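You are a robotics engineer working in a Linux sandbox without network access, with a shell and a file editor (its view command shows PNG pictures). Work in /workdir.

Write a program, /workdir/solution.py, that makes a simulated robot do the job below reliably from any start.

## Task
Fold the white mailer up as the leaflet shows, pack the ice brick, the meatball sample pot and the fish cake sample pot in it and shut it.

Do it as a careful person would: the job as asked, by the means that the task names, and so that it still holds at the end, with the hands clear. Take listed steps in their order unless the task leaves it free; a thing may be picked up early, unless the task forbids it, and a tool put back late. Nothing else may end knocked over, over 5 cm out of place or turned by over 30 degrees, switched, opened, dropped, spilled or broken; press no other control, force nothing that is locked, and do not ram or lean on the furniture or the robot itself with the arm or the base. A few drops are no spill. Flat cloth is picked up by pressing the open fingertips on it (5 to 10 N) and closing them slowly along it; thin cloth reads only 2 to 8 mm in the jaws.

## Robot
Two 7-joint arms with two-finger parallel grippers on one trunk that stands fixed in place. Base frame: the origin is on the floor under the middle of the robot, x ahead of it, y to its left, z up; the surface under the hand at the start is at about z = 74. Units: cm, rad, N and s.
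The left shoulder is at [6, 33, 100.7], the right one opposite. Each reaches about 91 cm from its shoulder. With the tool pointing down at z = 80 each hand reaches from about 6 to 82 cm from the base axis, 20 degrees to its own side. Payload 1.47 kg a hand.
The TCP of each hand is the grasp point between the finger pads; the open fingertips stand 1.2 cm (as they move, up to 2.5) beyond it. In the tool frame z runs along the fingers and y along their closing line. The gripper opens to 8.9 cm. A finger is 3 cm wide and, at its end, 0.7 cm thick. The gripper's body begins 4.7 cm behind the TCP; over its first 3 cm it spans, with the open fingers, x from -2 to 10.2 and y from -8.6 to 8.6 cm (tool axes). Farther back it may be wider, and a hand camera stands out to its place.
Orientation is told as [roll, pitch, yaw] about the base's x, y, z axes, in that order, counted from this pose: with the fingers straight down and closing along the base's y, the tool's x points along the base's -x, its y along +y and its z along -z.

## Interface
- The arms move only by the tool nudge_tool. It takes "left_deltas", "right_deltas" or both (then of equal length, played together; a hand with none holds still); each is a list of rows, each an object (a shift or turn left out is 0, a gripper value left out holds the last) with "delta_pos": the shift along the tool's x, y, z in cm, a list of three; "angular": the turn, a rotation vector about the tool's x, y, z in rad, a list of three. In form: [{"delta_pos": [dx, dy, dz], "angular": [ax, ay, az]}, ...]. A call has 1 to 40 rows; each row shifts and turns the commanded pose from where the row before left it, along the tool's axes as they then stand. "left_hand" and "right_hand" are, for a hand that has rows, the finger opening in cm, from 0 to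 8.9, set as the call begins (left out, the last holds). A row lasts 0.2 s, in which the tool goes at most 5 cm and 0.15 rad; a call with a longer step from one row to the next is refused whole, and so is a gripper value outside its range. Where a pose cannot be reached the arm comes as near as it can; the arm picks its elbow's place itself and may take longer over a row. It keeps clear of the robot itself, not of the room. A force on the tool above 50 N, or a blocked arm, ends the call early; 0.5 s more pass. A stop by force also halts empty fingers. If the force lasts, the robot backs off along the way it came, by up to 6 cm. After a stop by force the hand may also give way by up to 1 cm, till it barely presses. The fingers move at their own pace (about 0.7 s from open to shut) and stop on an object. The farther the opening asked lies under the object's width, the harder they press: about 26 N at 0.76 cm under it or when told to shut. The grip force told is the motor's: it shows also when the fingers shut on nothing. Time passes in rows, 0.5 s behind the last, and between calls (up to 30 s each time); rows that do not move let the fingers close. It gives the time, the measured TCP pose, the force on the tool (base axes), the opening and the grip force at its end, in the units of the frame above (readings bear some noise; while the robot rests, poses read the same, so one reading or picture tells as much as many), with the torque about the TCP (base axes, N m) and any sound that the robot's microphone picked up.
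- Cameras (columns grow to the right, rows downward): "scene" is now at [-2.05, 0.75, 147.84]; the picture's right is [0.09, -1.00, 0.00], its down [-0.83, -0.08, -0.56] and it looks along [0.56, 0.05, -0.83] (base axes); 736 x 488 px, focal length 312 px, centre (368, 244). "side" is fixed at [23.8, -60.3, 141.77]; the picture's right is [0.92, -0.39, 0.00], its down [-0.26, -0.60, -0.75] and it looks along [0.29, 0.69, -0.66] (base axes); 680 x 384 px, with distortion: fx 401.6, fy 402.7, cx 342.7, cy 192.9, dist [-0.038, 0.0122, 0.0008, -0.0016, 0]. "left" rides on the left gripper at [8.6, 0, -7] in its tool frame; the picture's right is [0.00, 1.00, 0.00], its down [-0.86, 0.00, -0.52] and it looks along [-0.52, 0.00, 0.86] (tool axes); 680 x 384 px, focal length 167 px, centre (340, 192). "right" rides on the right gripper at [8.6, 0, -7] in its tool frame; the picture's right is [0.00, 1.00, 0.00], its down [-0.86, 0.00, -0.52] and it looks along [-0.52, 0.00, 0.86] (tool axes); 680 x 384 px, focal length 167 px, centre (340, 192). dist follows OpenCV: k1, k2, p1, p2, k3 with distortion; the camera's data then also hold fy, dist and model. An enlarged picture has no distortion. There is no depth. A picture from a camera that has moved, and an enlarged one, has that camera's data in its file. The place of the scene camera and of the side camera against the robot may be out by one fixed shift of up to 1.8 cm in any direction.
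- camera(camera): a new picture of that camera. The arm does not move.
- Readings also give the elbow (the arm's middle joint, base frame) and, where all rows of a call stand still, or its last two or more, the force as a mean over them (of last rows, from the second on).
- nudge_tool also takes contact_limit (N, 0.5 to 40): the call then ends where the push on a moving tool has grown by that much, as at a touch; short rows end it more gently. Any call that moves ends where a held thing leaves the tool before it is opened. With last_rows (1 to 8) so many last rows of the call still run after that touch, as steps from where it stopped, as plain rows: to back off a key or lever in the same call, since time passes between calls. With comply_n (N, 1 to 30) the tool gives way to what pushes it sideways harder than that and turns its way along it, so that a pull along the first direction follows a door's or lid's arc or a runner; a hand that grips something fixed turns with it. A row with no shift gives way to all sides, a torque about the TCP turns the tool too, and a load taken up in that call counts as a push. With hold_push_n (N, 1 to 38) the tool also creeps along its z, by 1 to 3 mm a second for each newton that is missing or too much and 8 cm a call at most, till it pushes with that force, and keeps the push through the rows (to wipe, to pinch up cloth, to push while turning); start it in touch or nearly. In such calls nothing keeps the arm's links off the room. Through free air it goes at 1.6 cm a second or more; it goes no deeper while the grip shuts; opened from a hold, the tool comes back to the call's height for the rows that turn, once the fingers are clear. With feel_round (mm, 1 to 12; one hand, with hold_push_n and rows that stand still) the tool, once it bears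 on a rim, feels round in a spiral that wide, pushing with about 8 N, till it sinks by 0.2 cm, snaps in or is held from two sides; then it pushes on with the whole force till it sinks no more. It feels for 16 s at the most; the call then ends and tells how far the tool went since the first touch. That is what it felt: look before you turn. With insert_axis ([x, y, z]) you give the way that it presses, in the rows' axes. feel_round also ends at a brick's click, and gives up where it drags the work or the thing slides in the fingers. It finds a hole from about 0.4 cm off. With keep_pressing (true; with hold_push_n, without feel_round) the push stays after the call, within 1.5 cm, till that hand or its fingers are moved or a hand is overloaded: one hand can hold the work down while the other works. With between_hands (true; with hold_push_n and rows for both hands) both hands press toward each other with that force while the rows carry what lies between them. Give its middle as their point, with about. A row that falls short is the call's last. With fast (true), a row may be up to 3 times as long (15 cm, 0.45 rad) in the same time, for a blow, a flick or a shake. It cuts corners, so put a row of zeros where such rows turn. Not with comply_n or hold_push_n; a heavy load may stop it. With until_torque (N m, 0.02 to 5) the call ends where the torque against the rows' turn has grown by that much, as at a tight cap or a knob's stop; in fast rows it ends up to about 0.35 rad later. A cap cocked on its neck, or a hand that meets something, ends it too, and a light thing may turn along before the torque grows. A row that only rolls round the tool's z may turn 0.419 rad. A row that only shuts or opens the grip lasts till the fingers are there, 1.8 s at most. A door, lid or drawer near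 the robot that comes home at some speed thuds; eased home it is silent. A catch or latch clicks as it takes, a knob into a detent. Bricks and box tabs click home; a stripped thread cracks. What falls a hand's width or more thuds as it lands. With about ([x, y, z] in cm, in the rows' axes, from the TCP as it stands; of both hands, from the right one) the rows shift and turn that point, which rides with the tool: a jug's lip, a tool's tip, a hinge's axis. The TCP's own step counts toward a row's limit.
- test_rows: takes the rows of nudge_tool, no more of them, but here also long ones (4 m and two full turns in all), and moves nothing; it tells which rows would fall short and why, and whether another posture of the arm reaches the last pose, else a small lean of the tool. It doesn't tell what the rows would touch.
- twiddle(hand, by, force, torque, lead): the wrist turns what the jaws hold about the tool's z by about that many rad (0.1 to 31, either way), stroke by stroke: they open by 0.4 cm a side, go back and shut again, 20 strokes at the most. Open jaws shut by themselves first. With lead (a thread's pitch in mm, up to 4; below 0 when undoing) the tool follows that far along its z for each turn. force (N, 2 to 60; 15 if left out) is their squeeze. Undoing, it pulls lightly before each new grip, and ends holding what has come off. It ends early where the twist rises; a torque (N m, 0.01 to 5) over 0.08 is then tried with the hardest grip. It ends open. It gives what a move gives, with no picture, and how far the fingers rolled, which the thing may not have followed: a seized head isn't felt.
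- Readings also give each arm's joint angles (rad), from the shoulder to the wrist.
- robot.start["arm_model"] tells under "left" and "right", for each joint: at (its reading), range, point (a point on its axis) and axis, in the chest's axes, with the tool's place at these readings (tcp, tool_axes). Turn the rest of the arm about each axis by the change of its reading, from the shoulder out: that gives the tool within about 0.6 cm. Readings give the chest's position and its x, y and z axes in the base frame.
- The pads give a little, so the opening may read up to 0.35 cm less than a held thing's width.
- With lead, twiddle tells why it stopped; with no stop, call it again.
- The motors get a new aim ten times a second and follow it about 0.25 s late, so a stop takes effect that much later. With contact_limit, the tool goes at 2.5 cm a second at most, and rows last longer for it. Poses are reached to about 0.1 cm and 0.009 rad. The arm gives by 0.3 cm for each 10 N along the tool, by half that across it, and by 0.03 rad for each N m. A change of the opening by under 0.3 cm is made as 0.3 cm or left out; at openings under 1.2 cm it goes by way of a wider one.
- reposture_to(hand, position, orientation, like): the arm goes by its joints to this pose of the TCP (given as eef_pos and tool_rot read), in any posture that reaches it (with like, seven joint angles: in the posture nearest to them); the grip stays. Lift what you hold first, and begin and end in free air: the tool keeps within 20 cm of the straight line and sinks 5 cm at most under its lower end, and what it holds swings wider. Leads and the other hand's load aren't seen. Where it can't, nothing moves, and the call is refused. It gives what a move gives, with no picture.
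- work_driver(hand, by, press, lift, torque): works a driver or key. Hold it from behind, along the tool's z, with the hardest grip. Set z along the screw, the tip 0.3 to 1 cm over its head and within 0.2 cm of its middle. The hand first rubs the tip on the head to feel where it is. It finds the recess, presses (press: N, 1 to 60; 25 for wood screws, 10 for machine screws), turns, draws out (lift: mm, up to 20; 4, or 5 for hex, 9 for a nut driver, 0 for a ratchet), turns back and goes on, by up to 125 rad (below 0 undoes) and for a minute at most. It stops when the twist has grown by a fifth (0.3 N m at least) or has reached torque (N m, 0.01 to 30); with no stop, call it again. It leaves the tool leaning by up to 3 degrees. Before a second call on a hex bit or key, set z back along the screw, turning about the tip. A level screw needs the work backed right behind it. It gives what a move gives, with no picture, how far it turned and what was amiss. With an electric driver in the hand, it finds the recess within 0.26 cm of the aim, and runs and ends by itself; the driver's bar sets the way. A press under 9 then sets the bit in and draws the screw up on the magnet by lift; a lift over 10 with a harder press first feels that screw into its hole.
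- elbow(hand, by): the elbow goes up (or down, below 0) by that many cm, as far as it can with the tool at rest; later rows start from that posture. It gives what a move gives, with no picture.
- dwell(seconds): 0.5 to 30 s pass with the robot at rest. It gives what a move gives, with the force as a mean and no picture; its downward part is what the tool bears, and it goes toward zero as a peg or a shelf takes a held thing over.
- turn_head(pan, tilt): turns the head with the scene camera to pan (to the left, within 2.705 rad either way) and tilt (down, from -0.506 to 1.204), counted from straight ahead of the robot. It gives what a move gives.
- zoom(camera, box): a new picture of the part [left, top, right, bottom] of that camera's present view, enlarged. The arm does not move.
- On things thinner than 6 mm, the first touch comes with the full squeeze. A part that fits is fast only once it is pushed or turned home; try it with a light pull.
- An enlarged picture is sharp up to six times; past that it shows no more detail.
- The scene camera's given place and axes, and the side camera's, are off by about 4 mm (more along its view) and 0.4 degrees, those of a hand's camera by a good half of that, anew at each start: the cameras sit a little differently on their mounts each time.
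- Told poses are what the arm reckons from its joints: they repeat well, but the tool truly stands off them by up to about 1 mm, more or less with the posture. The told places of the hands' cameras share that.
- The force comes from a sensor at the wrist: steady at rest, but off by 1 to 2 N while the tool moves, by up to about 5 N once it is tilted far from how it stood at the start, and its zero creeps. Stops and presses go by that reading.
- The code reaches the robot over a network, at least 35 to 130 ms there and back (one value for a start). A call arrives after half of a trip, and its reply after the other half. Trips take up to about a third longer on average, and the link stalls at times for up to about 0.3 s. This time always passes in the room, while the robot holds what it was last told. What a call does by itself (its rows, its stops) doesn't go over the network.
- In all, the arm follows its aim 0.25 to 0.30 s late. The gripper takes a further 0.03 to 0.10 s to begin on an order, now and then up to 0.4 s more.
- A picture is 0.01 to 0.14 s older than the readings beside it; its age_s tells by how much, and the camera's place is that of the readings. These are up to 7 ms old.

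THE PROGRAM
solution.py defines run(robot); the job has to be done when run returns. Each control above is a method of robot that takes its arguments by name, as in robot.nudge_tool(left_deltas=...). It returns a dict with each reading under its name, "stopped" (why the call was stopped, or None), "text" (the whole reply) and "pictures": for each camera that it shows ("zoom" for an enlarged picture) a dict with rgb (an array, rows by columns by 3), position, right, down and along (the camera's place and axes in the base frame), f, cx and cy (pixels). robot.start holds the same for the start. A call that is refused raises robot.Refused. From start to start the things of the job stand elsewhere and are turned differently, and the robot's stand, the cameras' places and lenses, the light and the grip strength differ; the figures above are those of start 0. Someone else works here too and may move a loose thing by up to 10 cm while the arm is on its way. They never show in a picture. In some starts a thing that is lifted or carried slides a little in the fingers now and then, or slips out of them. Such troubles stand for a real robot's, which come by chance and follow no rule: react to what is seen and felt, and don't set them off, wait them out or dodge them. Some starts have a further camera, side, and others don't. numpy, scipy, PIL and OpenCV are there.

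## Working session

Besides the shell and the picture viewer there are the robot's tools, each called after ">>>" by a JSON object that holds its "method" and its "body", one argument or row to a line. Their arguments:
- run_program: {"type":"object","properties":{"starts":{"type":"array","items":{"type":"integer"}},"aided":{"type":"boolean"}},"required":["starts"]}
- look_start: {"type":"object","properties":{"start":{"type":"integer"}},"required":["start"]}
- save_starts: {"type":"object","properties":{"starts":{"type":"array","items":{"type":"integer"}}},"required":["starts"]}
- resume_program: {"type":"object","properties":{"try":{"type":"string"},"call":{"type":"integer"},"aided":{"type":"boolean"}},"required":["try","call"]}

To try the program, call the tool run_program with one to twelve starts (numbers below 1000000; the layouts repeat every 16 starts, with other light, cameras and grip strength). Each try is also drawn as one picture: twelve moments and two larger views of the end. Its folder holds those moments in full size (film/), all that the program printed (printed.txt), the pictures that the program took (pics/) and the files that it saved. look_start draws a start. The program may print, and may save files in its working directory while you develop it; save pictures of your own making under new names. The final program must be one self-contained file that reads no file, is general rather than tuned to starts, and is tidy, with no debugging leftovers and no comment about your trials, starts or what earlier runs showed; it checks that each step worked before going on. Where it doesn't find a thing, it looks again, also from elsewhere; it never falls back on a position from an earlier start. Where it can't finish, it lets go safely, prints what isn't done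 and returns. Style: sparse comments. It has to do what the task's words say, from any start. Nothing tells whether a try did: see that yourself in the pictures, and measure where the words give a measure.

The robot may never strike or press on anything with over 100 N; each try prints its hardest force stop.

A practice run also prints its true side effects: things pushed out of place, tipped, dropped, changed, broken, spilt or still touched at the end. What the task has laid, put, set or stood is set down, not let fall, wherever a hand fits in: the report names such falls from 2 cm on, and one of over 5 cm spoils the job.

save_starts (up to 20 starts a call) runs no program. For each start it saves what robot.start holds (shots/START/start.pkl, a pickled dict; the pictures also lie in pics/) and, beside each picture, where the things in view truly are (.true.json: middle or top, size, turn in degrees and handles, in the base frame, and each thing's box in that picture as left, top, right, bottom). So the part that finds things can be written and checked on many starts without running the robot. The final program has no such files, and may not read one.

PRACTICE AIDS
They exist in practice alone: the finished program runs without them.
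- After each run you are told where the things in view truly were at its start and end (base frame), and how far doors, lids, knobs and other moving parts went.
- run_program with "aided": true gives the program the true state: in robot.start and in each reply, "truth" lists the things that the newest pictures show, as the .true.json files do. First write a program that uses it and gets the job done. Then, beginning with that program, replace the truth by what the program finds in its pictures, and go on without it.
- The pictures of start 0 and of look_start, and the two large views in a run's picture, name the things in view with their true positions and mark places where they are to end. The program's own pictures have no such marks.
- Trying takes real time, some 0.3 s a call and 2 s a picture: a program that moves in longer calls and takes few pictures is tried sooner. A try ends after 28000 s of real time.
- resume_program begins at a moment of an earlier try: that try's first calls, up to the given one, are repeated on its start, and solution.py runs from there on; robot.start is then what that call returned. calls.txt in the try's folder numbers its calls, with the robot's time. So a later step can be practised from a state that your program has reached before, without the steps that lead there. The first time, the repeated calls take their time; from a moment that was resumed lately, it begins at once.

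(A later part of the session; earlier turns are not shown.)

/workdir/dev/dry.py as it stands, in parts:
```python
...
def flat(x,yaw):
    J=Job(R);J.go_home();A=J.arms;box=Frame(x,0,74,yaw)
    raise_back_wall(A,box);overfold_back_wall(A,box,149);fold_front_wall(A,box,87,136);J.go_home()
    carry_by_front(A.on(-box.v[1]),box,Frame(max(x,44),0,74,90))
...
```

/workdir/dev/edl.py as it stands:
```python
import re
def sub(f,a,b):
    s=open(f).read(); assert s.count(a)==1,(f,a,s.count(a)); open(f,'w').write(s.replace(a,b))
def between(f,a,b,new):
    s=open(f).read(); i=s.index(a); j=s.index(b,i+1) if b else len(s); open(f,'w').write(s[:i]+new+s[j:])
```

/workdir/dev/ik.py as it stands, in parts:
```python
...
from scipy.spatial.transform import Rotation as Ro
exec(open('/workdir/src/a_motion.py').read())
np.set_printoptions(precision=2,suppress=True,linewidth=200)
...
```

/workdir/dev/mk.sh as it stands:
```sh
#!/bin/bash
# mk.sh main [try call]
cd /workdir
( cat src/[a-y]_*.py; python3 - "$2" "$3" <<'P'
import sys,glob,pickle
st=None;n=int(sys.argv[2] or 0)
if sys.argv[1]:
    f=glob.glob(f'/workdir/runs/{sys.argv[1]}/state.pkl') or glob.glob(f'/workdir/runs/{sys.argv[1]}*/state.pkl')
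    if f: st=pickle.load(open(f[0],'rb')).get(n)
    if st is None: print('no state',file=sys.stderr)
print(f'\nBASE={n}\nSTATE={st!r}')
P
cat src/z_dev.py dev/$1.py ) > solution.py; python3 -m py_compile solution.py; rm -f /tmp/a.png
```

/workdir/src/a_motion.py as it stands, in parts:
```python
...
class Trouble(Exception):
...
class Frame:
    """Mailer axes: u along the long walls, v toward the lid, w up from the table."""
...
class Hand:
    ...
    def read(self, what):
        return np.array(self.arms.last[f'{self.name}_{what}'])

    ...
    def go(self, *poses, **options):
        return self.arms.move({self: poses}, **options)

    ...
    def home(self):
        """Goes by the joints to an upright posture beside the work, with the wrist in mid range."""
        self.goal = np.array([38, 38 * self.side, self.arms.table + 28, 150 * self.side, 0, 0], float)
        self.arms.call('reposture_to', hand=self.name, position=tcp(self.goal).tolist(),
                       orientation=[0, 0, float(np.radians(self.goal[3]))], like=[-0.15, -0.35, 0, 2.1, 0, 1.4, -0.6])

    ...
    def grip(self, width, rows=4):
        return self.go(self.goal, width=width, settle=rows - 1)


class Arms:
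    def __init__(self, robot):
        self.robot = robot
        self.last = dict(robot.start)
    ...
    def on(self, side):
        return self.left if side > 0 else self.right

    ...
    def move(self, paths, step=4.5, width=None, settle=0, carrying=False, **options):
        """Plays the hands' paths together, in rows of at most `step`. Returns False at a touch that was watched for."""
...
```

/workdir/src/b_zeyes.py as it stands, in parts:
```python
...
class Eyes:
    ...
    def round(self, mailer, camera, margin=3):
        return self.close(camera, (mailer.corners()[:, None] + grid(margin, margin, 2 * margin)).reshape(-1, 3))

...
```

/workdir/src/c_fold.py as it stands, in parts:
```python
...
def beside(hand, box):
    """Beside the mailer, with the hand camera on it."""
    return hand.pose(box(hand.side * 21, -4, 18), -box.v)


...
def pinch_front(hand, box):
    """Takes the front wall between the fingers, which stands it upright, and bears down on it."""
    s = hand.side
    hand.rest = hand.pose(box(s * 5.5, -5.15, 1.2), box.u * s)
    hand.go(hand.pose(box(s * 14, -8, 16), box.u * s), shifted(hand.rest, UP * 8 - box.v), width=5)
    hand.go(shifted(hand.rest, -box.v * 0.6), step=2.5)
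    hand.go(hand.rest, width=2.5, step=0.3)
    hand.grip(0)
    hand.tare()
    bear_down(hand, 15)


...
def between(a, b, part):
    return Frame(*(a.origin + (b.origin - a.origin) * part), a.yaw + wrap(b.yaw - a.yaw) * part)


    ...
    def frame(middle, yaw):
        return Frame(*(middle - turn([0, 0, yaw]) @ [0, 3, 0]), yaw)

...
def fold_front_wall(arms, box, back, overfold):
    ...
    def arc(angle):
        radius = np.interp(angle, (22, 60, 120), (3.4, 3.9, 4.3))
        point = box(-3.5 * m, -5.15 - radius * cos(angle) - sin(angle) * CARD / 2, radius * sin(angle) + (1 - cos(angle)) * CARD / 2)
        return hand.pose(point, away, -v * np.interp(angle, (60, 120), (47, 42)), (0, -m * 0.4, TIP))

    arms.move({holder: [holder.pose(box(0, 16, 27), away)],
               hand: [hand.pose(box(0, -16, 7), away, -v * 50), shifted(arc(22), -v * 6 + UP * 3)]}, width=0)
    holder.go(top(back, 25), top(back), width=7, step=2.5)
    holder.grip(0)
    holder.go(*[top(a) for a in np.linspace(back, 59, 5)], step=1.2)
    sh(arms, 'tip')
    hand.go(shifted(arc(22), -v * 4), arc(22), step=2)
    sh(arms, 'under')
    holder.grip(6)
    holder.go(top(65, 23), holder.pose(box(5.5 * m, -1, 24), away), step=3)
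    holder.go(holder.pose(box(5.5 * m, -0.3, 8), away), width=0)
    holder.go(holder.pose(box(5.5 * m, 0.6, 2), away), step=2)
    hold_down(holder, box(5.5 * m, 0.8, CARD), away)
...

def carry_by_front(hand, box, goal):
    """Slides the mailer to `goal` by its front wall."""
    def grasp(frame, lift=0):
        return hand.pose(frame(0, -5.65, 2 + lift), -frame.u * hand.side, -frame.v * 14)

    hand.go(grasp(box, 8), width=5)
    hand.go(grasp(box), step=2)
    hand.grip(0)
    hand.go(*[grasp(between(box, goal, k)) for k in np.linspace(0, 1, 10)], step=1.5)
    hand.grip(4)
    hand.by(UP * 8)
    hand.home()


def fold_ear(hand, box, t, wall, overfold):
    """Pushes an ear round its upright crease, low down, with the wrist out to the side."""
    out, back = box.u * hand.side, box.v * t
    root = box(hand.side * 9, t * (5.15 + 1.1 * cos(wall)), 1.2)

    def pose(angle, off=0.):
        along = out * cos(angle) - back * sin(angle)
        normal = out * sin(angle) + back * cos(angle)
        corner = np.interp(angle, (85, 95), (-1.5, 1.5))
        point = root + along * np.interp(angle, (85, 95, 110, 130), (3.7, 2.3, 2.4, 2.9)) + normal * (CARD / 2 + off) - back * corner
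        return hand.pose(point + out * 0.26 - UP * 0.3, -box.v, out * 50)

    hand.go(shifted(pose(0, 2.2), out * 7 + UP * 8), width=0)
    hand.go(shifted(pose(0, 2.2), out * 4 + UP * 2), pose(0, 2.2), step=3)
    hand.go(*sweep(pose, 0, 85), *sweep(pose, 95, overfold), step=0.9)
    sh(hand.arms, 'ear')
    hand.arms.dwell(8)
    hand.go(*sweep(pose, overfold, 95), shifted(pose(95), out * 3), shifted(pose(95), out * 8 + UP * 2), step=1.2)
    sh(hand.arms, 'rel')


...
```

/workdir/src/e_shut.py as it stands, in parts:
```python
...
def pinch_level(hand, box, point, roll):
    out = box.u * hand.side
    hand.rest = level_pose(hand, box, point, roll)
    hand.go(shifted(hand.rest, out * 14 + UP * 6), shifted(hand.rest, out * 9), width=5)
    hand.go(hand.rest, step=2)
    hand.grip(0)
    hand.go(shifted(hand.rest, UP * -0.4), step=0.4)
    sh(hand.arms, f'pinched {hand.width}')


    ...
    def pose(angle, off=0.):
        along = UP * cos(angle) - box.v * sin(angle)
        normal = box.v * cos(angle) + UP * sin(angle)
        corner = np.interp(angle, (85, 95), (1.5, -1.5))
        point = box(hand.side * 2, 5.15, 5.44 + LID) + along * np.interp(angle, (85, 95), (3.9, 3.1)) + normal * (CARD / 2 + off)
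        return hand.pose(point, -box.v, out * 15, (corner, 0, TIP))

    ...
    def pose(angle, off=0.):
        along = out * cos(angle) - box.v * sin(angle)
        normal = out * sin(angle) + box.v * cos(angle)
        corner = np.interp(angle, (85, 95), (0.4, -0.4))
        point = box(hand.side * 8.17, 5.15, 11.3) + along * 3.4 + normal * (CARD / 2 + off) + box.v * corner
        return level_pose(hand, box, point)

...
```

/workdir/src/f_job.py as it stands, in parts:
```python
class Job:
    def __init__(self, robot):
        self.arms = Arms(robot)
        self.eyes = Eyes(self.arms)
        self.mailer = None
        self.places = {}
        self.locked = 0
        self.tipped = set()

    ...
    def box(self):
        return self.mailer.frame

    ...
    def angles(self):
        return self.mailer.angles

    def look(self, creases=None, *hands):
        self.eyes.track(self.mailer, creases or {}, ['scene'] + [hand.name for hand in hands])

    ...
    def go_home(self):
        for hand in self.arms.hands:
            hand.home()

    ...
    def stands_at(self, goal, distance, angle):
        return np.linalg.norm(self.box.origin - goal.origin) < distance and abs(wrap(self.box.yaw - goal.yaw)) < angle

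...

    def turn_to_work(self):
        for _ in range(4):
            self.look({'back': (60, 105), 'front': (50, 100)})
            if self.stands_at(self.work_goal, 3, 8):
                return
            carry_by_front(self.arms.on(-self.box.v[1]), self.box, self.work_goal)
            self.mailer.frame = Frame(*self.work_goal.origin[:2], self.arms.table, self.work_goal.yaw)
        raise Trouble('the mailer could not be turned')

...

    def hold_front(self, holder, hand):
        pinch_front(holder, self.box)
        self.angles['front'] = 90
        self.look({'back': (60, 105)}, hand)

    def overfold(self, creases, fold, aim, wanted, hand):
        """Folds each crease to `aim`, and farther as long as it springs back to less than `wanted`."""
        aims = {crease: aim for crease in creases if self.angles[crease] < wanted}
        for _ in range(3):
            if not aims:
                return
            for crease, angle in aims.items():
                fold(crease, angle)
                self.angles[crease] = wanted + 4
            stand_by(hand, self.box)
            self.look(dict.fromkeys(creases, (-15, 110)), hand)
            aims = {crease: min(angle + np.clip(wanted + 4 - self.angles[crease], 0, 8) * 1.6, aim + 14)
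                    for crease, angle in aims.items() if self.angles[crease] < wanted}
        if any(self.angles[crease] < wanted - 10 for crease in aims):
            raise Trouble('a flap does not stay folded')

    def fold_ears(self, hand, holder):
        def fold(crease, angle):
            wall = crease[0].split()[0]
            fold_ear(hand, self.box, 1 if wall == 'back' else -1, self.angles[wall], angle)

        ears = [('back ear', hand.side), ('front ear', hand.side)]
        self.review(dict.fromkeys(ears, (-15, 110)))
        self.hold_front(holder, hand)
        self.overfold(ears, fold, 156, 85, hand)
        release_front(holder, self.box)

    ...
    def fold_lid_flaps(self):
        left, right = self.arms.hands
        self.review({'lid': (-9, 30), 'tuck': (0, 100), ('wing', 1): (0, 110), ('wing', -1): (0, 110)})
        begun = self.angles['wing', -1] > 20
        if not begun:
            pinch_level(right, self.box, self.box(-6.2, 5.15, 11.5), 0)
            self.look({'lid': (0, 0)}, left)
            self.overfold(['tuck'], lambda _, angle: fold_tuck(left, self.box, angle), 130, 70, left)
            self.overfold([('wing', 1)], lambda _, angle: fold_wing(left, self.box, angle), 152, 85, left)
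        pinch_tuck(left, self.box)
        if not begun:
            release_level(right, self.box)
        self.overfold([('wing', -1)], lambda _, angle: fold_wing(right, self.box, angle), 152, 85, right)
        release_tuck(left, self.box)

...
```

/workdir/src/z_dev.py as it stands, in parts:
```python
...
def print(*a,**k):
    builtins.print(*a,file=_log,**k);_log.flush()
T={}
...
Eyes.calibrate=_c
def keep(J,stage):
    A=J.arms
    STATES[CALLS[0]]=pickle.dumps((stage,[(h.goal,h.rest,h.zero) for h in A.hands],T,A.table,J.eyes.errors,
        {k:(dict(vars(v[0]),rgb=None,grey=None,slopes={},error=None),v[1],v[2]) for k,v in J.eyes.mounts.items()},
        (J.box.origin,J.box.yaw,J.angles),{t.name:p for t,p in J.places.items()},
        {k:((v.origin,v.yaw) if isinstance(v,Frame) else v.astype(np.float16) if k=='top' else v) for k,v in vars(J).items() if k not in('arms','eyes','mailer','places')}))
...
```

View /tmp/a.png

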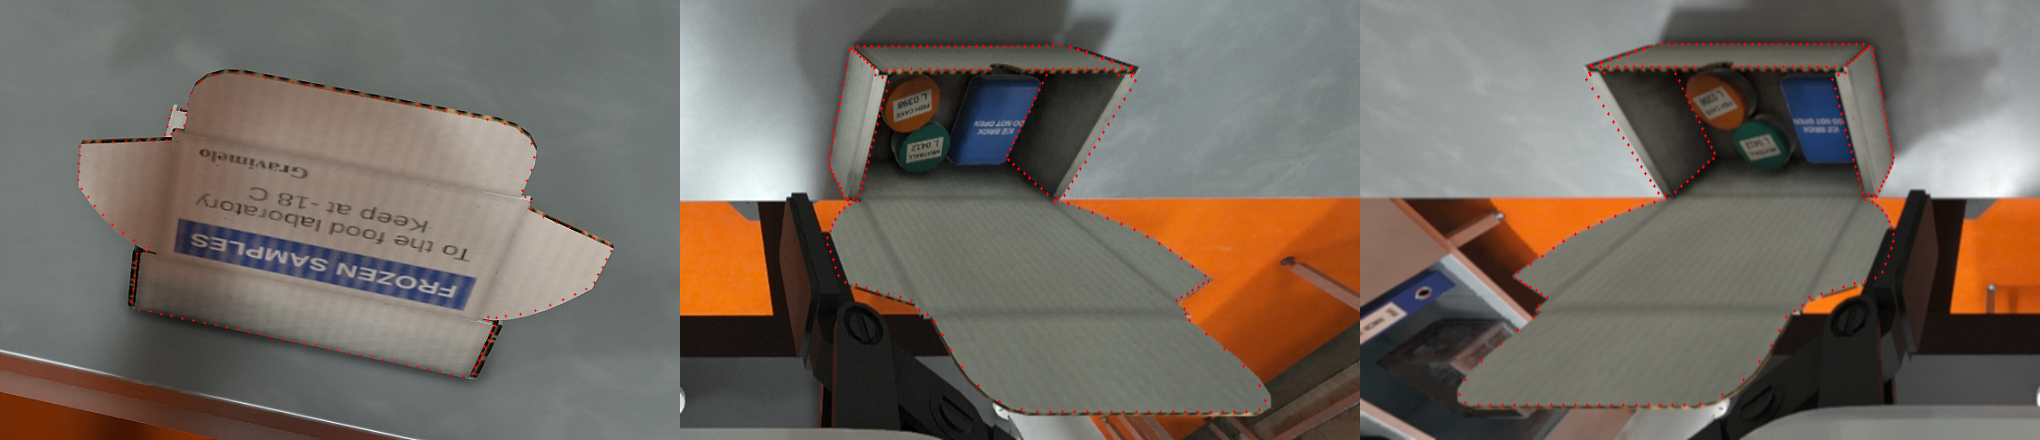

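```bash
cd /workdir && cat > /tmp/e1.py <<'EOF'
exec(open('/workdir/dev/edl.py').read())
f='src/f_job.py'
sub(f,"        self.locked = 0\n","        self.creased = set()\n        self.locked = 0\n")
between(f,"    def turn_to_work(self):","    def hold_front(",'''    def carry_to_work(self):
        carry_by_front(self.arms.on(-self.box.v[1]), self.box, self.work_goal, self.locked > 0)
        self.mailer.frame = Frame(*self.work_goal.origin[:2], self.arms.table, self.work_goal.yaw)

    def turn_to_work(self):
        for _ in range(4):
            self.look({'back': (60, 105), 'front': (50, 100)})
            if self.stands_at(self.work_goal, 3, 8):
                return
            self.carry_to_work()
        raise Trouble('the mailer could not be turned')

    def review(self, creases=None):
        """Looks at the mailer with both hands standing by, and slides it back if it has strayed."""
        walls = {} if self.walled else {'back': (60, 105), 'front': (50, 100)}
        for _ in range(4):
            self.arms.move({hand: [beside(hand, self.box)] for hand in self.arms.hands}, settle=1)
            self.look({**walls, **(creases or {})}, *self.arms.hands)
            if self.stands_at(self.work_goal, 5, 14) or self.angles['lid'] > 15:
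                return
            self.go_home()
            self.carry_to_work()
        raise Trouble('the mailer could not be slid back')

    def begun(self, creases):
        """The ranges in which to look for those creases that have been folded before; the others are still flat."""
        return {crease: (-15, 110) for crease in creases if crease in self.creased}

''')
sub(f,'''                fold(crease, angle)
                self.angles[crease] = wanted + 4
''','''                self.creased.add(crease)
                fold(crease, angle)
                self.angles[crease] = wanted + 4
''')
sub(f,"self.look(dict.fromkeys(creases, (-15, 110)), hand)","self.look(self.begun(creases), hand)")
sub(f,"self.review(dict.fromkeys(ears, (-15, 110)))","self.review(self.begun(ears))")
between(f,"        self.review({'lid': (-9, 30), 'tuck'","            pinch_level(right",'''        self.review({'lid': (-9, 30), **self.begun(['tuck', ('wing', 1), ('wing', -1)])})
        by_the_right = ('wing', -1) not in self.creased
        if by_the_right:
''')
sub(f,"        if not begun:\n            release_level","        if by_the_right:\n            release_level")
f='src/c_fold.py'
between(f,"def carry_by_front(","def fold_ear(",'''def carry_by_front(hand, box, goal, upright):
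    """Slides the mailer to `goal` by its front wall, which leans out unless a side wall holds it upright."""
    v, w, lean, rise = (-5.15, 3.2, 0, 14) if upright else (-5.65, 2, 14, 8)

    def grasp(frame, lean=14, lift=0):
        return hand.pose(frame(0, v, w + lift), -frame.u * hand.side, -frame.v * lean)

    hand.go(grasp(box, lift=rise), width=5)
    hand.go(grasp(box), grasp(box, lean), step=2)
    hand.pinch()
    hand.go(*[grasp(between(box, goal, k), lean) for k in np.linspace(0, 1, 10)], step=1.5)
    hand.grip(4)
    hand.go(grasp(goal), grasp(goal, lift=rise))
    hand.home()


''')
sub(f,'''    hand.go(hand.rest, width=2.5, step=0.3)
    hand.grip(0)''','''    hand.go(hand.rest, width=2.5, step=0.3)
    hand.pinch()''')
sub(f,"    holder.grip(0)\n","    holder.pinch()\n")
sub('src/e_shut.py',"    hand.grip(0)\n","    hand.pinch()\n")
sub('src/a_motion.py','''        return self.go(self.goal, width=width, settle=rows - 1)
''','''        return self.go(self.goal, width=width, settle=rows - 1)

    def pinch(self):
        self.grip(0)
        print('pinch', self.width)
''')
EOF
python3 /tmp/e1.py && grep -n "grip(0" src/*.py; cat > dev/stray.py <<'EOF'
VERBOSE=False;CHEAT=False;STOP=None
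# unnoticed displacements at the start of steps
SETS={99:{'fold the right ears':(6,-5,25),'pack the meatball sample pot':(-2,7,-30),'shut the lid':(5,4,28)},
 136:{'lock the left wall':(-3,-7,-25),"fold the lid's flaps":(2,5,40)},
 -33:{'lock the right wall':(7,3,-30),'pack the ice brick':(5,-7,20),'shut the lid':(3,-6,-30)},
 31:{'fold the left ears':(0,8,10),'pack the fish cake sample pot':(8,0,30),"fold the lid's flaps":(6,-5,-20)}}
FS=[]
_att=Job.attempt
def _a(self,name,step):
    if FS and name in FS[0]:
        dx,dy,a=FS[0].pop(name);self.review();self.go_home();b=self.box
        carry_by_front(self.arms.on(-b.v[1]),b,Frame(b.origin[0]+dx,b.origin[1]+dy,b.origin[2],b.yaw+a),self.locked>0)
        print('!! STRAYED',dx,dy,a)
    r=_att(self,name,step)
    if not FS: FS.append(SETS.get(int(round(T['white mailer']['yaw'])),{}))
    return r
Job.attempt=_a
_hd=hold_down
def hold_down(hand,*a,**k):
    _hd(hand,*a,**k);print('empty',hand.width)
EOF
dev/mk.sh stray; cat dev/r.sh
```

```text
src/a_motion.py:169:        self.grip(0)
#!/bin/bash
# r.sh run_glob [from-pattern] [n]   (A=zzz shows all looks)
for d in /workdir/runs/$1; do echo "#### $(basename $d)"
grep -v -E "^touch|^resumed|^calib|^levels|NOTE.*click|^${A:-\.\.}" $d/log.txt | sed -e 's/array//g' -e 's/np.float64//g' -e 's/, 74\.[12]\]/]/' -e "s/  */ /g" -e "s/\[ /[/g" -e "s/ \]/]/g" | cut -c1-${W:-220} | sed -n "/${2:-.}/,\$p" | head -${3:-200} | awk '/^==/{printf "%s%s:%s ", (p?"":"== "), $2, $(NF-1); p=1; next} {if(p)print ""; p=0; print} END{if(p)print ""}'
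done
```

>>> {"method": "run_program", "body": {
  "starts": [2000,2017,2018,2022],
  "aided": true
}}

```text
start 2000: the program crashed; ended at 0 s after 0 calls; force stops 0; side effects: none; picture: runs/087_start2000/film.png
truly, at the start (base frame, cm): white mailer middle [52.0, 7.2, 74.1], turned 99.0 degrees; ice brick middle [47.2, -28.3, 75.0], turned 64.0 degrees; white mailer inside top [51.6, 7.1, 74.3], turned 99.0 degrees; meatball sample pot middle [39.6, 48.1, 75.1], turned -134.0 degrees; fish cake sample pot middle [42.9, 34.1, 75.1], turned 141.0 degrees; white mailer right inner wall middle [49.3, 24.8, 74.1], turned to 0.0 degrees (shut 90.0, open 0.0); white mailer left lid wing middle [38.2, -5.2, 74.1], turned to 0.0 degrees (shut 90.0, open 0.0); white mailer right wall top middle [49.8, 22.0, 74.1], turned to -0.0 degrees (shut 90.0, open 0.0); white mailer left back ear middle [46.2, -5.1, 74.1], turned to 0.0 degrees (shut 90.0, open 0.0); white mailer lid middle [36.8, 4.8, 74.1], turned to -0.0 degrees (shut 90.0, open 0.0); white mailer right outer wall middle [50.2, 19.0, 74.1], turned to -0.0 degrees (shut 90.0, open 0.0); white mailer back wall middle [44.3, 6.0, 74.1], turned to -0.0 degrees (shut 90.0, open 0.0); white mailer tuck flap middle [29.6, 3.7, 74.1], turned to -0.0 degrees (shut 90.0, open 0.0); white mailer left outer wall middle [53.9, -4.7, 74.1], turned to -0.0 degrees (shut 90.0, open 0.0); white mailer right front ear middle [57.9, 19.4, 74.1], turned to -0.0 degrees (shut 90.0, open 0.0); white mailer left wall top middle [54.3, -7.7, 74.1], turned to -0.0 degrees (shut 90.0, open 0.0)
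truly, at the end (base frame, cm): white mailer middle [52.0, 7.2, 74.1], turned 99.0 degrees; ice brick middle [47.2, -28.3, 75.0], turned 64.0 degrees; white mailer inside top [51.6, 7.1, 74.3], turned 99.0 degrees; meatball sample pot middle [39.6, 48.1, 75.1], turned -134.0 degrees; fish cake sample pot middle [42.9, 34.1, 75.1], turned 141.0 degrees; white mailer right inner wall middle [49.3, 24.8, 74.1], turned to 0.0 degrees (shut 90.0, open 0.0); white mailer left lid wing middle [38.2, -5.2, 74.1], turned to 0.0 degrees (shut 90.0, open 0.0); white mailer right wall top middle [49.8, 22.0, 74.1], turned to -0.0 degrees (shut 90.0, open 0.0); white mailer left back ear middle [46.2, -5.1, 74.1], turned to 0.0 degrees (shut 90.0, open 0.0); white mailer lid middle [36.8, 4.8, 74.1], turned to -0.0 degrees (shut 90.0, open 0.0); white mailer right outer wall middle [50.2, 19.0, 74.1], turned to -0.0 degrees (shut 90.0, open 0.0); white mailer back wall middle [44.3, 6.0, 74.1], turned to -0.0 degrees (shut 90.0, open 0.0); white mailer tuck flap middle [29.6, 3.7, 74.1], turned to -0.0 degrees (shut 90.0, open 0.0); white mailer left outer wall middle [53.9, -4.7, 74.1], turned to -0.0 degrees (shut 90.0, open 0.0); white mailer right front ear middle [57.9, 19.4, 74.1], turned to -0.0 degrees (shut 90.0, open 0.0); white mailer left wall top middle [54.3, -7.7, 74.1], turned to -0.0 degrees (shut 90.0, open 0.0)
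truly, parts that move: white mailer right inner wall turns from 90 (shut) to 0 (open) degrees: 0 at the start, 0 to 0 on the way, 0 at the end; white mailer left lid wing turns from 90 (shut) to 0 (open) degrees: 0 at the start, 0 to 0 on the way, 0 at the end; white mailer right wall top turns from 90 (shut) to 0 (open) degrees: -0 at the start, -0 to -0 on the way, -0 at the end; white mailer left back ear turns from 90 (shut) to 0 (open) degrees: 0 at the start, 0 to 0 on the way, 0 at the end; white mailer lid turns from 90 (shut) to 0 (open) degrees: -0 at the start, -0 to -0 on the way, -0 at the end; white mailer right outer wall turns from 90 (shut) to 0 (open) degrees: -0 at the start, -0 to -0 on the way, -0 at the end; white mailer back wall turns from 90 (shut) to 0 (open) degrees: -0 at the start, -0 to -0 on the way, -0 at the end; white mailer tuck flap turns from 90 (shut) to 0 (open) degrees: -0 at the start, -0 to -0 on the way, -0 at the end
Traceback (most recent call last):
  File "solution.py", line 1828, in run
    keep(J,'end');pickle.dump(STATES,open('state.pkl','wb'));pickle.dump(DATA,open('looks.pkl','wb'))
    ~~~~^^^^^^^^^
  File "solution.py", line 1801, in keep
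    (J.box.origin,J.box.yaw,J.angles),{t.name:p for t,p in J.places.items()},
     ^^^^^
  File "solution.py", line 1248, in box
    return self.mailer.frame
           ^^^^^^^^^^^^^^^^^
AttributeError: 'NoneType' object has no attribute 'frame'

start 2017: the program crashed; ended at 0 s after 0 calls; force stops 0; side effects: none; picture: runs/087_start2017/film.png
truly, at the start (base frame, cm): white mailer middle [64.6, 7.7, 74.1], turned 136.0 degrees; ice brick middle [64.8, -22.5, 75.0], turned 145.0 degrees; white mailer inside top [64.3, 7.4, 74.3], turned 136.0 degrees; meatball sample pot middle [61.4, 36.9, 75.1], turned 132.0 degrees; fish cake sample pot middle [57.6, 28.7, 75.1], turned 109.0 degrees; white mailer right inner wall middle [51.7, 20.1, 74.1], turned to 0.0 degrees (shut 90.0, open 0.0); white mailer right wall top middle [53.8, 18.1, 74.1], turned to -0.0 degrees (shut 90.0, open 0.0); white mailer tuck flap middle [48.8, -8.7, 74.1], turned to -0.0 degrees (shut 90.0, open 0.0); white mailer right front ear middle [61.8, 21.0, 74.1], turned to -0.0 degrees (shut 90.0, open 0.0); white mailer right outer wall middle [56.0, 16.0, 74.1], turned to -0.0 degrees (shut 90.0, open 0.0); white mailer lid middle [53.9, -3.4, 74.1], turned to -0.0 degrees (shut 90.0, open 0.0); white mailer right lid wing middle [46.6, 3.5, 74.1], turned to 0.0 degrees (shut 90.0, open 0.0); white mailer left lid wing middle [61.1, -10.5, 74.1], turned to 0.0 degrees (shut 90.0, open 0.0); white mailer right back ear middle [51.2, 10.0, 74.1], turned to 0.0 degrees (shut 90.0, open 0.0); white mailer back wall middle [59.2, 2.1, 74.1], turned to -0.0 degrees (shut 90.0, open 0.0); white mailer left back ear middle [67.4, -5.6, 74.1], turned to 0.0 degrees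 (shut 90.0, open 0.0)
truly, at the end (base frame, cm): white mailer middle [64.6, 7.7, 74.1], turned 136.0 degrees; ice brick middle [64.8, -22.5, 75.0], turned 145.0 degrees; white mailer inside top [64.3, 7.4, 74.3], turned 136.0 degrees; meatball sample pot middle [61.4, 36.9, 75.1], turned 132.0 degrees; fish cake sample pot middle [57.6, 28.7, 75.1], turned 109.0 degrees; white mailer right inner wall middle [51.7, 20.1, 74.1], turned to 0.0 degrees (shut 90.0, open 0.0); white mailer right wall top middle [53.8, 18.1, 74.1], turned to -0.0 degrees (shut 90.0, open 0.0); white mailer tuck flap middle [48.8, -8.7, 74.1], turned to -0.0 degrees (shut 90.0, open 0.0); white mailer right front ear middle [61.8, 21.0, 74.1], turned to -0.0 degrees (shut 90.0, open 0.0); white mailer right outer wall middle [56.0, 16.0, 74.1], turned to -0.0 degrees (shut 90.0, open 0.0); white mailer lid middle [53.9, -3.4, 74.1], turned to -0.0 degrees (shut 90.0, open 0.0); white mailer right lid wing middle [46.6, 3.5, 74.1], turned to 0.0 degrees (shut 90.0, open 0.0); white mailer left lid wing middle [61.1, -10.5, 74.1], turned to 0.0 degrees (shut 90.0, open 0.0); white mailer right back ear middle [51.2, 10.0, 74.1], turned to 0.0 degrees (shut 90.0, open 0.0); white mailer back wall middle [59.2, 2.1, 74.1], turned to -0.0 degrees (shut 90.0, open 0.0); white mailer left back ear middle [67.4, -5.6, 74.1], turned to 0.0 degrees (shut 90.0, open 0.0)
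truly, parts that move: white mailer right inner wall turns from 90 (shut) to 0 (open) degrees: 0 at the start, 0 to 0 on the way, 0 at the end; white mailer right wall top turns from 90 (shut) to 0 (open) degrees: -0 at the start, -0 to -0 on the way, -0 at the end; white mailer tuck flap turns from 90 (shut) to 0 (open) degrees: -0 at the start, -0 to -0 on the way, -0 at the end; white mailer right front ear turns from 90 (shut) to 0 (open) degrees: -0 at the start, -0 to -0 on the way, -0 at the end; white mailer right outer wall turns from 90 (shut) to 0 (open) degrees: -0 at the start, -0 to -0 on the way, -0 at the end; white mailer lid turns from 90 (shut) to 0 (open) degrees: -0 at the start, -0 to -0 on the way, -0 at the end; white mailer right lid wing turns from 90 (shut) to 0 (open) degrees: 0 at the start, 0 to 0 on the way, 0 at the end; white mailer left lid wing turns from 90 (shut) to 0 (open) degrees: 0 at the start, 0 to 0 on the way, 0 at the end
Traceback (most recent call last):
  File "solution.py", line 1828, in run
    keep(J,'end');pickle.dump(STATES,open('state.pkl','wb'));pickle.dump(DATA,open('looks.pkl','wb'))
    ~~~~^^^^^^^^^
  File "solution.py", line 1801, in keep
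    (J.box.origin,J.box.yaw,J.angles),{t.name:p for t,p in J.places.items()},
     ^^^^^
  File "solution.py", line 1248, in box
    return self.mailer.frame
           ^^^^^^^^^^^^^^^^^
AttributeError: 'NoneType' object has no attribute 'frame'

start 2018: the program crashed; ended at 0 s after 0 calls; force stops 0; side effects: none; picture: runs/087_start2018/film.png
truly, at the start (base frame, cm): white mailer middle [58.2, 0.5, 74.1], turned -33.0 degrees; ice brick middle [46.6, -21.0, 75.0], turned -139.0 degrees; white mailer inside top [58.5, 0.8, 74.3], turned -33.0 degrees; meatball sample pot middle [57.6, 32.4, 75.1], turned 135.0 degrees; fish cake sample pot middle [39.6, 27.7, 75.1], turned -141.0 degrees; white mailer left back ear middle [53.1, 13.0, 74.1], turned to 0.0 degrees (shut 90.0, open 0.0); white mailer left lid wing middle [58.3, 19.0, 74.1], turned to 0.0 degrees (shut 90.0, open 0.0); white mailer left inner wall middle [43.3, 10.3, 74.1], turned to -0.0 degrees (shut 90.0, open 0.0); white mailer front wall middle [54.0, -6.0, 74.1], turned to 0.0 degrees (shut 90.0, open 0.0); white mailer left wall top middle [45.7, 8.7, 74.1], turned to -0.0 degrees (shut 90.0, open 0.0); white mailer left outer wall middle [48.2, 7.1, 74.1], turned to -0.0 degrees (shut 90.0, open 0.0); white mailer left front ear middle [44.7, 0.2, 74.1], turned to -0.0 degrees (shut 90.0, open 0.0); white mailer right front ear middle [63.4, -12.1, 74.1], turned to -0.0 degrees (shut 90.0, open 0.0); white mailer right outer wall middle [68.3, -6.1, 74.1], turned to -0.0 degrees (shut 90.0, open 0.0); white mailer lid middle [66.8, 13.4, 74.1], turned to -0.0 degrees (shut 90.0, open 0.0); white mailer back wall middle [62.6, 7.0, 74.1], turned to -0.0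 degrees (shut 90.0, open 0.0)
truly, at the end (base frame, cm): white mailer middle [58.2, 0.5, 74.1], turned -33.0 degrees; ice brick middle [46.6, -21.0, 75.0], turned -139.0 degrees; white mailer inside top [58.5, 0.8, 74.3], turned -33.0 degrees; meatball sample pot middle [57.6, 32.4, 75.1], turned 135.0 degrees; fish cake sample pot middle [39.6, 27.7, 75.1], turned -141.0 degrees; white mailer left back ear middle [53.1, 13.0, 74.1], turned to 0.0 degrees (shut 90.0, open 0.0); white mailer left lid wing middle [58.3, 19.0, 74.1], turned to 0.0 degrees (shut 90.0, open 0.0); white mailer left inner wall middle [43.3, 10.3, 74.1], turned to -0.0 degrees (shut 90.0, open 0.0); white mailer front wall middle [54.0, -6.0, 74.1], turned to 0.0 degrees (shut 90.0, open 0.0); white mailer left wall top middle [45.7, 8.7, 74.1], turned to -0.0 degrees (shut 90.0, open 0.0); white mailer left outer wall middle [48.2, 7.1, 74.1], turned to -0.0 degrees (shut 90.0, open 0.0); white mailer left front ear middle [44.7, 0.2, 74.1], turned to -0.0 degrees (shut 90.0, open 0.0); white mailer right front ear middle [63.4, -12.1, 74.1], turned to -0.0 degrees (shut 90.0, open 0.0); white mailer right outer wall middle [68.3, -6.1, 74.1], turned to -0.0 degrees (shut 90.0, open 0.0); white mailer lid middle [66.8, 13.4, 74.1], turned to -0.0 degrees (shut 90.0, open 0.0); white mailer back wall middle [62.6, 7.0, 74.1], turned to -0.0 degrees (shut 90.0, open 0.0)
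truly, parts that move: white mailer left back ear turns from 90 (shut) to 0 (open) degrees: 0 at the start, 0 to 0 on the way, 0 at the end; white mailer left lid wing turns from 90 (shut) to 0 (open) degrees: 0 at the start, 0 to 0 on the way, 0 at the end; white mailer left inner wall turns from 90 (shut) to 0 (open) degrees: -0 at the start, -0 to -0 on the way, -0 at the end; white mailer front wall turns from 90 (shut) to 0 (open) degrees: 0 at the start, 0 to 0 on the way, 0 at the end; white mailer left wall top turns from 90 (shut) to 0 (open) degrees: -0 at the start, -0 to -0 on the way, -0 at the end; white mailer left outer wall turns from 90 (shut) to 0 (open) degrees: -0 at the start, -0 to -0 on the way, -0 at the end; white mailer left front ear turns from 90 (shut) to 0 (open) degrees: -0 at the start, -0 to -0 on the way, -0 at the end; white mailer right front ear turns from 90 (shut) to 0 (open) degrees: -0 at the start, -0 to -0 on the way, -0 at the end
Traceback (most recent call last):
  File "solution.py", line 1828, in run
    keep(J,'end');pickle.dump(STATES,open('state.pkl','wb'));pickle.dump(DATA,open('looks.pkl','wb'))
    ~~~~^^^^^^^^^
  File "solution.py", line 1801, in keep
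    (J.box.origin,J.box.yaw,J.angles),{t.name:p for t,p in J.places.items()},
     ^^^^^
  File "solution.py", line 1248, in box
    return self.mailer.frame
           ^^^^^^^^^^^^^^^^^
AttributeError: 'NoneType' object has no attribute 'frame'

start 2022: the program crashed; ended at 0 s after 0 calls; force stops 0; side effects: none; picture: runs/087_start2022/film.png
truly, at the start (base frame, cm): white mailer middle [51.9, 0.0, 74.1], turned 31.0 degrees; ice brick middle [56.1, -29.4, 75.0], turned -104.0 degrees; white mailer inside top [51.7, 0.3, 74.3], turned 31.0 degrees; meatball sample pot middle [57.2, 32.9, 75.1], turned 94.0 degrees; fish cake sample pot middle [60.9, 25.2, 75.1], turned 167.0 degrees; white mailer tuck flap middle [40.1, 19.4, 74.1], turned to -0.0 degrees (shut 90.0, open 0.0); white mailer lid middle [43.9, 13.2, 74.1], turned to -0.0 degrees (shut 90.0, open 0.0); white mailer left front ear middle [46.3, -12.4, 74.1], turned to -0.0 degrees (shut 90.0, open 0.0); white mailer right lid wing middle [52.5, 18.5, 74.1], turned to 0.0 degrees (shut 90.0, open 0.0); white mailer left inner wall middle [36.7, -9.4, 74.1], turned to -0.0 degrees (shut 90.0, open 0.0); white mailer left wall top middle [39.1, -7.8, 74.1], turned to -0.0 degrees (shut 90.0, open 0.0); white mailer left outer wall middle [41.7, -6.3, 74.1], turned to -0.0 degrees (shut 90.0, open 0.0); white mailer left lid wing middle [35.2, 7.9, 74.1], turned to 0.0 degrees (shut 90.0, open 0.0); white mailer back wall middle [47.8, 6.6, 74.1], turned to -0.0 degrees (shut 90.0, open 0.0); white mailer right back ear middle [57.5, 12.4, 74.1], turned to 0.0 degrees (shut 90.0, open 0.0); white mailer front wall middle [56.0, -6.7, 74.1], turned to 0.0 degrees (shut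 90.0, open 0.0)
truly, at the end (base frame, cm): white mailer middle [51.9, 0.0, 74.1], turned 31.0 degrees; ice brick middle [56.1, -29.4, 75.0], turned -104.0 degrees; white mailer inside top [51.7, 0.3, 74.3], turned 31.0 degrees; meatball sample pot middle [57.2, 32.9, 75.1], turned 94.0 degrees; fish cake sample pot middle [60.9, 25.2, 75.1], turned 167.0 degrees; white mailer tuck flap middle [40.1, 19.4, 74.1], turned to -0.0 degrees (shut 90.0, open 0.0); white mailer lid middle [43.9, 13.2, 74.1], turned to -0.0 degrees (shut 90.0, open 0.0); white mailer left front ear middle [46.3, -12.4, 74.1], turned to -0.0 degrees (shut 90.0, open 0.0); white mailer right lid wing middle [52.5, 18.5, 74.1], turned to 0.0 degrees (shut 90.0, open 0.0); white mailer left inner wall middle [36.7, -9.4, 74.1], turned to -0.0 degrees (shut 90.0, open 0.0); white mailer left wall top middle [39.1, -7.8, 74.1], turned to -0.0 degrees (shut 90.0, open 0.0); white mailer left outer wall middle [41.7, -6.3, 74.1], turned to -0.0 degrees (shut 90.0, open 0.0); white mailer left lid wing middle [35.2, 7.9, 74.1], turned to 0.0 degrees (shut 90.0, open 0.0); white mailer back wall middle [47.8, 6.6, 74.1], turned to -0.0 degrees (shut 90.0, open 0.0); white mailer right back ear middle [57.5, 12.4, 74.1], turned to 0.0 degrees (shut 90.0, open 0.0); white mailer front wall middle [56.0, -6.7, 74.1], turned to 0.0 degrees (shut 90.0, open 0.0)
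truly, parts that move: white mailer tuck flap turns from 90 (shut) to 0 (open) degrees: -0 at the start, -0 to -0 on the way, -0 at the end; white mailer lid turns from 90 (shut) to 0 (open) degrees: -0 at the start, -0 to -0 on the way, -0 at the end; white mailer left front ear turns from 90 (shut) to 0 (open) degrees: -0 at the start, -0 to -0 on the way, -0 at the end; white mailer right lid wing turns from 90 (shut) to 0 (open) degrees: 0 at the start, 0 to 0 on the way, 0 at the end; white mailer left inner wall turns from 90 (shut) to 0 (open) degrees: -0 at the start, -0 to -0 on the way, -0 at the end; white mailer left wall top turns from 90 (shut) to 0 (open) degrees: -0 at the start, -0 to -0 on the way, -0 at the end; white mailer left outer wall turns from 90 (shut) to 0 (open) degrees: -0 at the start, -0 to -0 on the way, -0 at the end; white mailer left lid wing turns from 90 (shut) to 0 (open) degrees: 0 at the start, 0 to 0 on the way, 0 at the end
Traceback (most recent call last):
  File "solution.py", line 1828, in run
    keep(J,'end');pickle.dump(STATES,open('state.pkl','wb'));pickle.dump(DATA,open('looks.pkl','wb'))
    ~~~~^^^^^^^^^
  File "solution.py", line 1801, in keep
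    (J.box.origin,J.box.yaw,J.angles),{t.name:p for t,p in J.places.items()},
     ^^^^^
  File "solution.py", line 1248, in box
    return self.mailer.frame
           ^^^^^^^^^^^^^^^^^
AttributeError: 'NoneType' object has no attribute 'frame'
```

```bash
cd /workdir && python3 - <<'EOF'
exec(open('/workdir/dev/edl.py').read())
sub('src/z_dev.py',"def keep(J,stage):\n","def keep(J,stage):\n    if J.mailer is None: return\n")
EOF
dev/mk.sh stray
```

```text
(no output)
```

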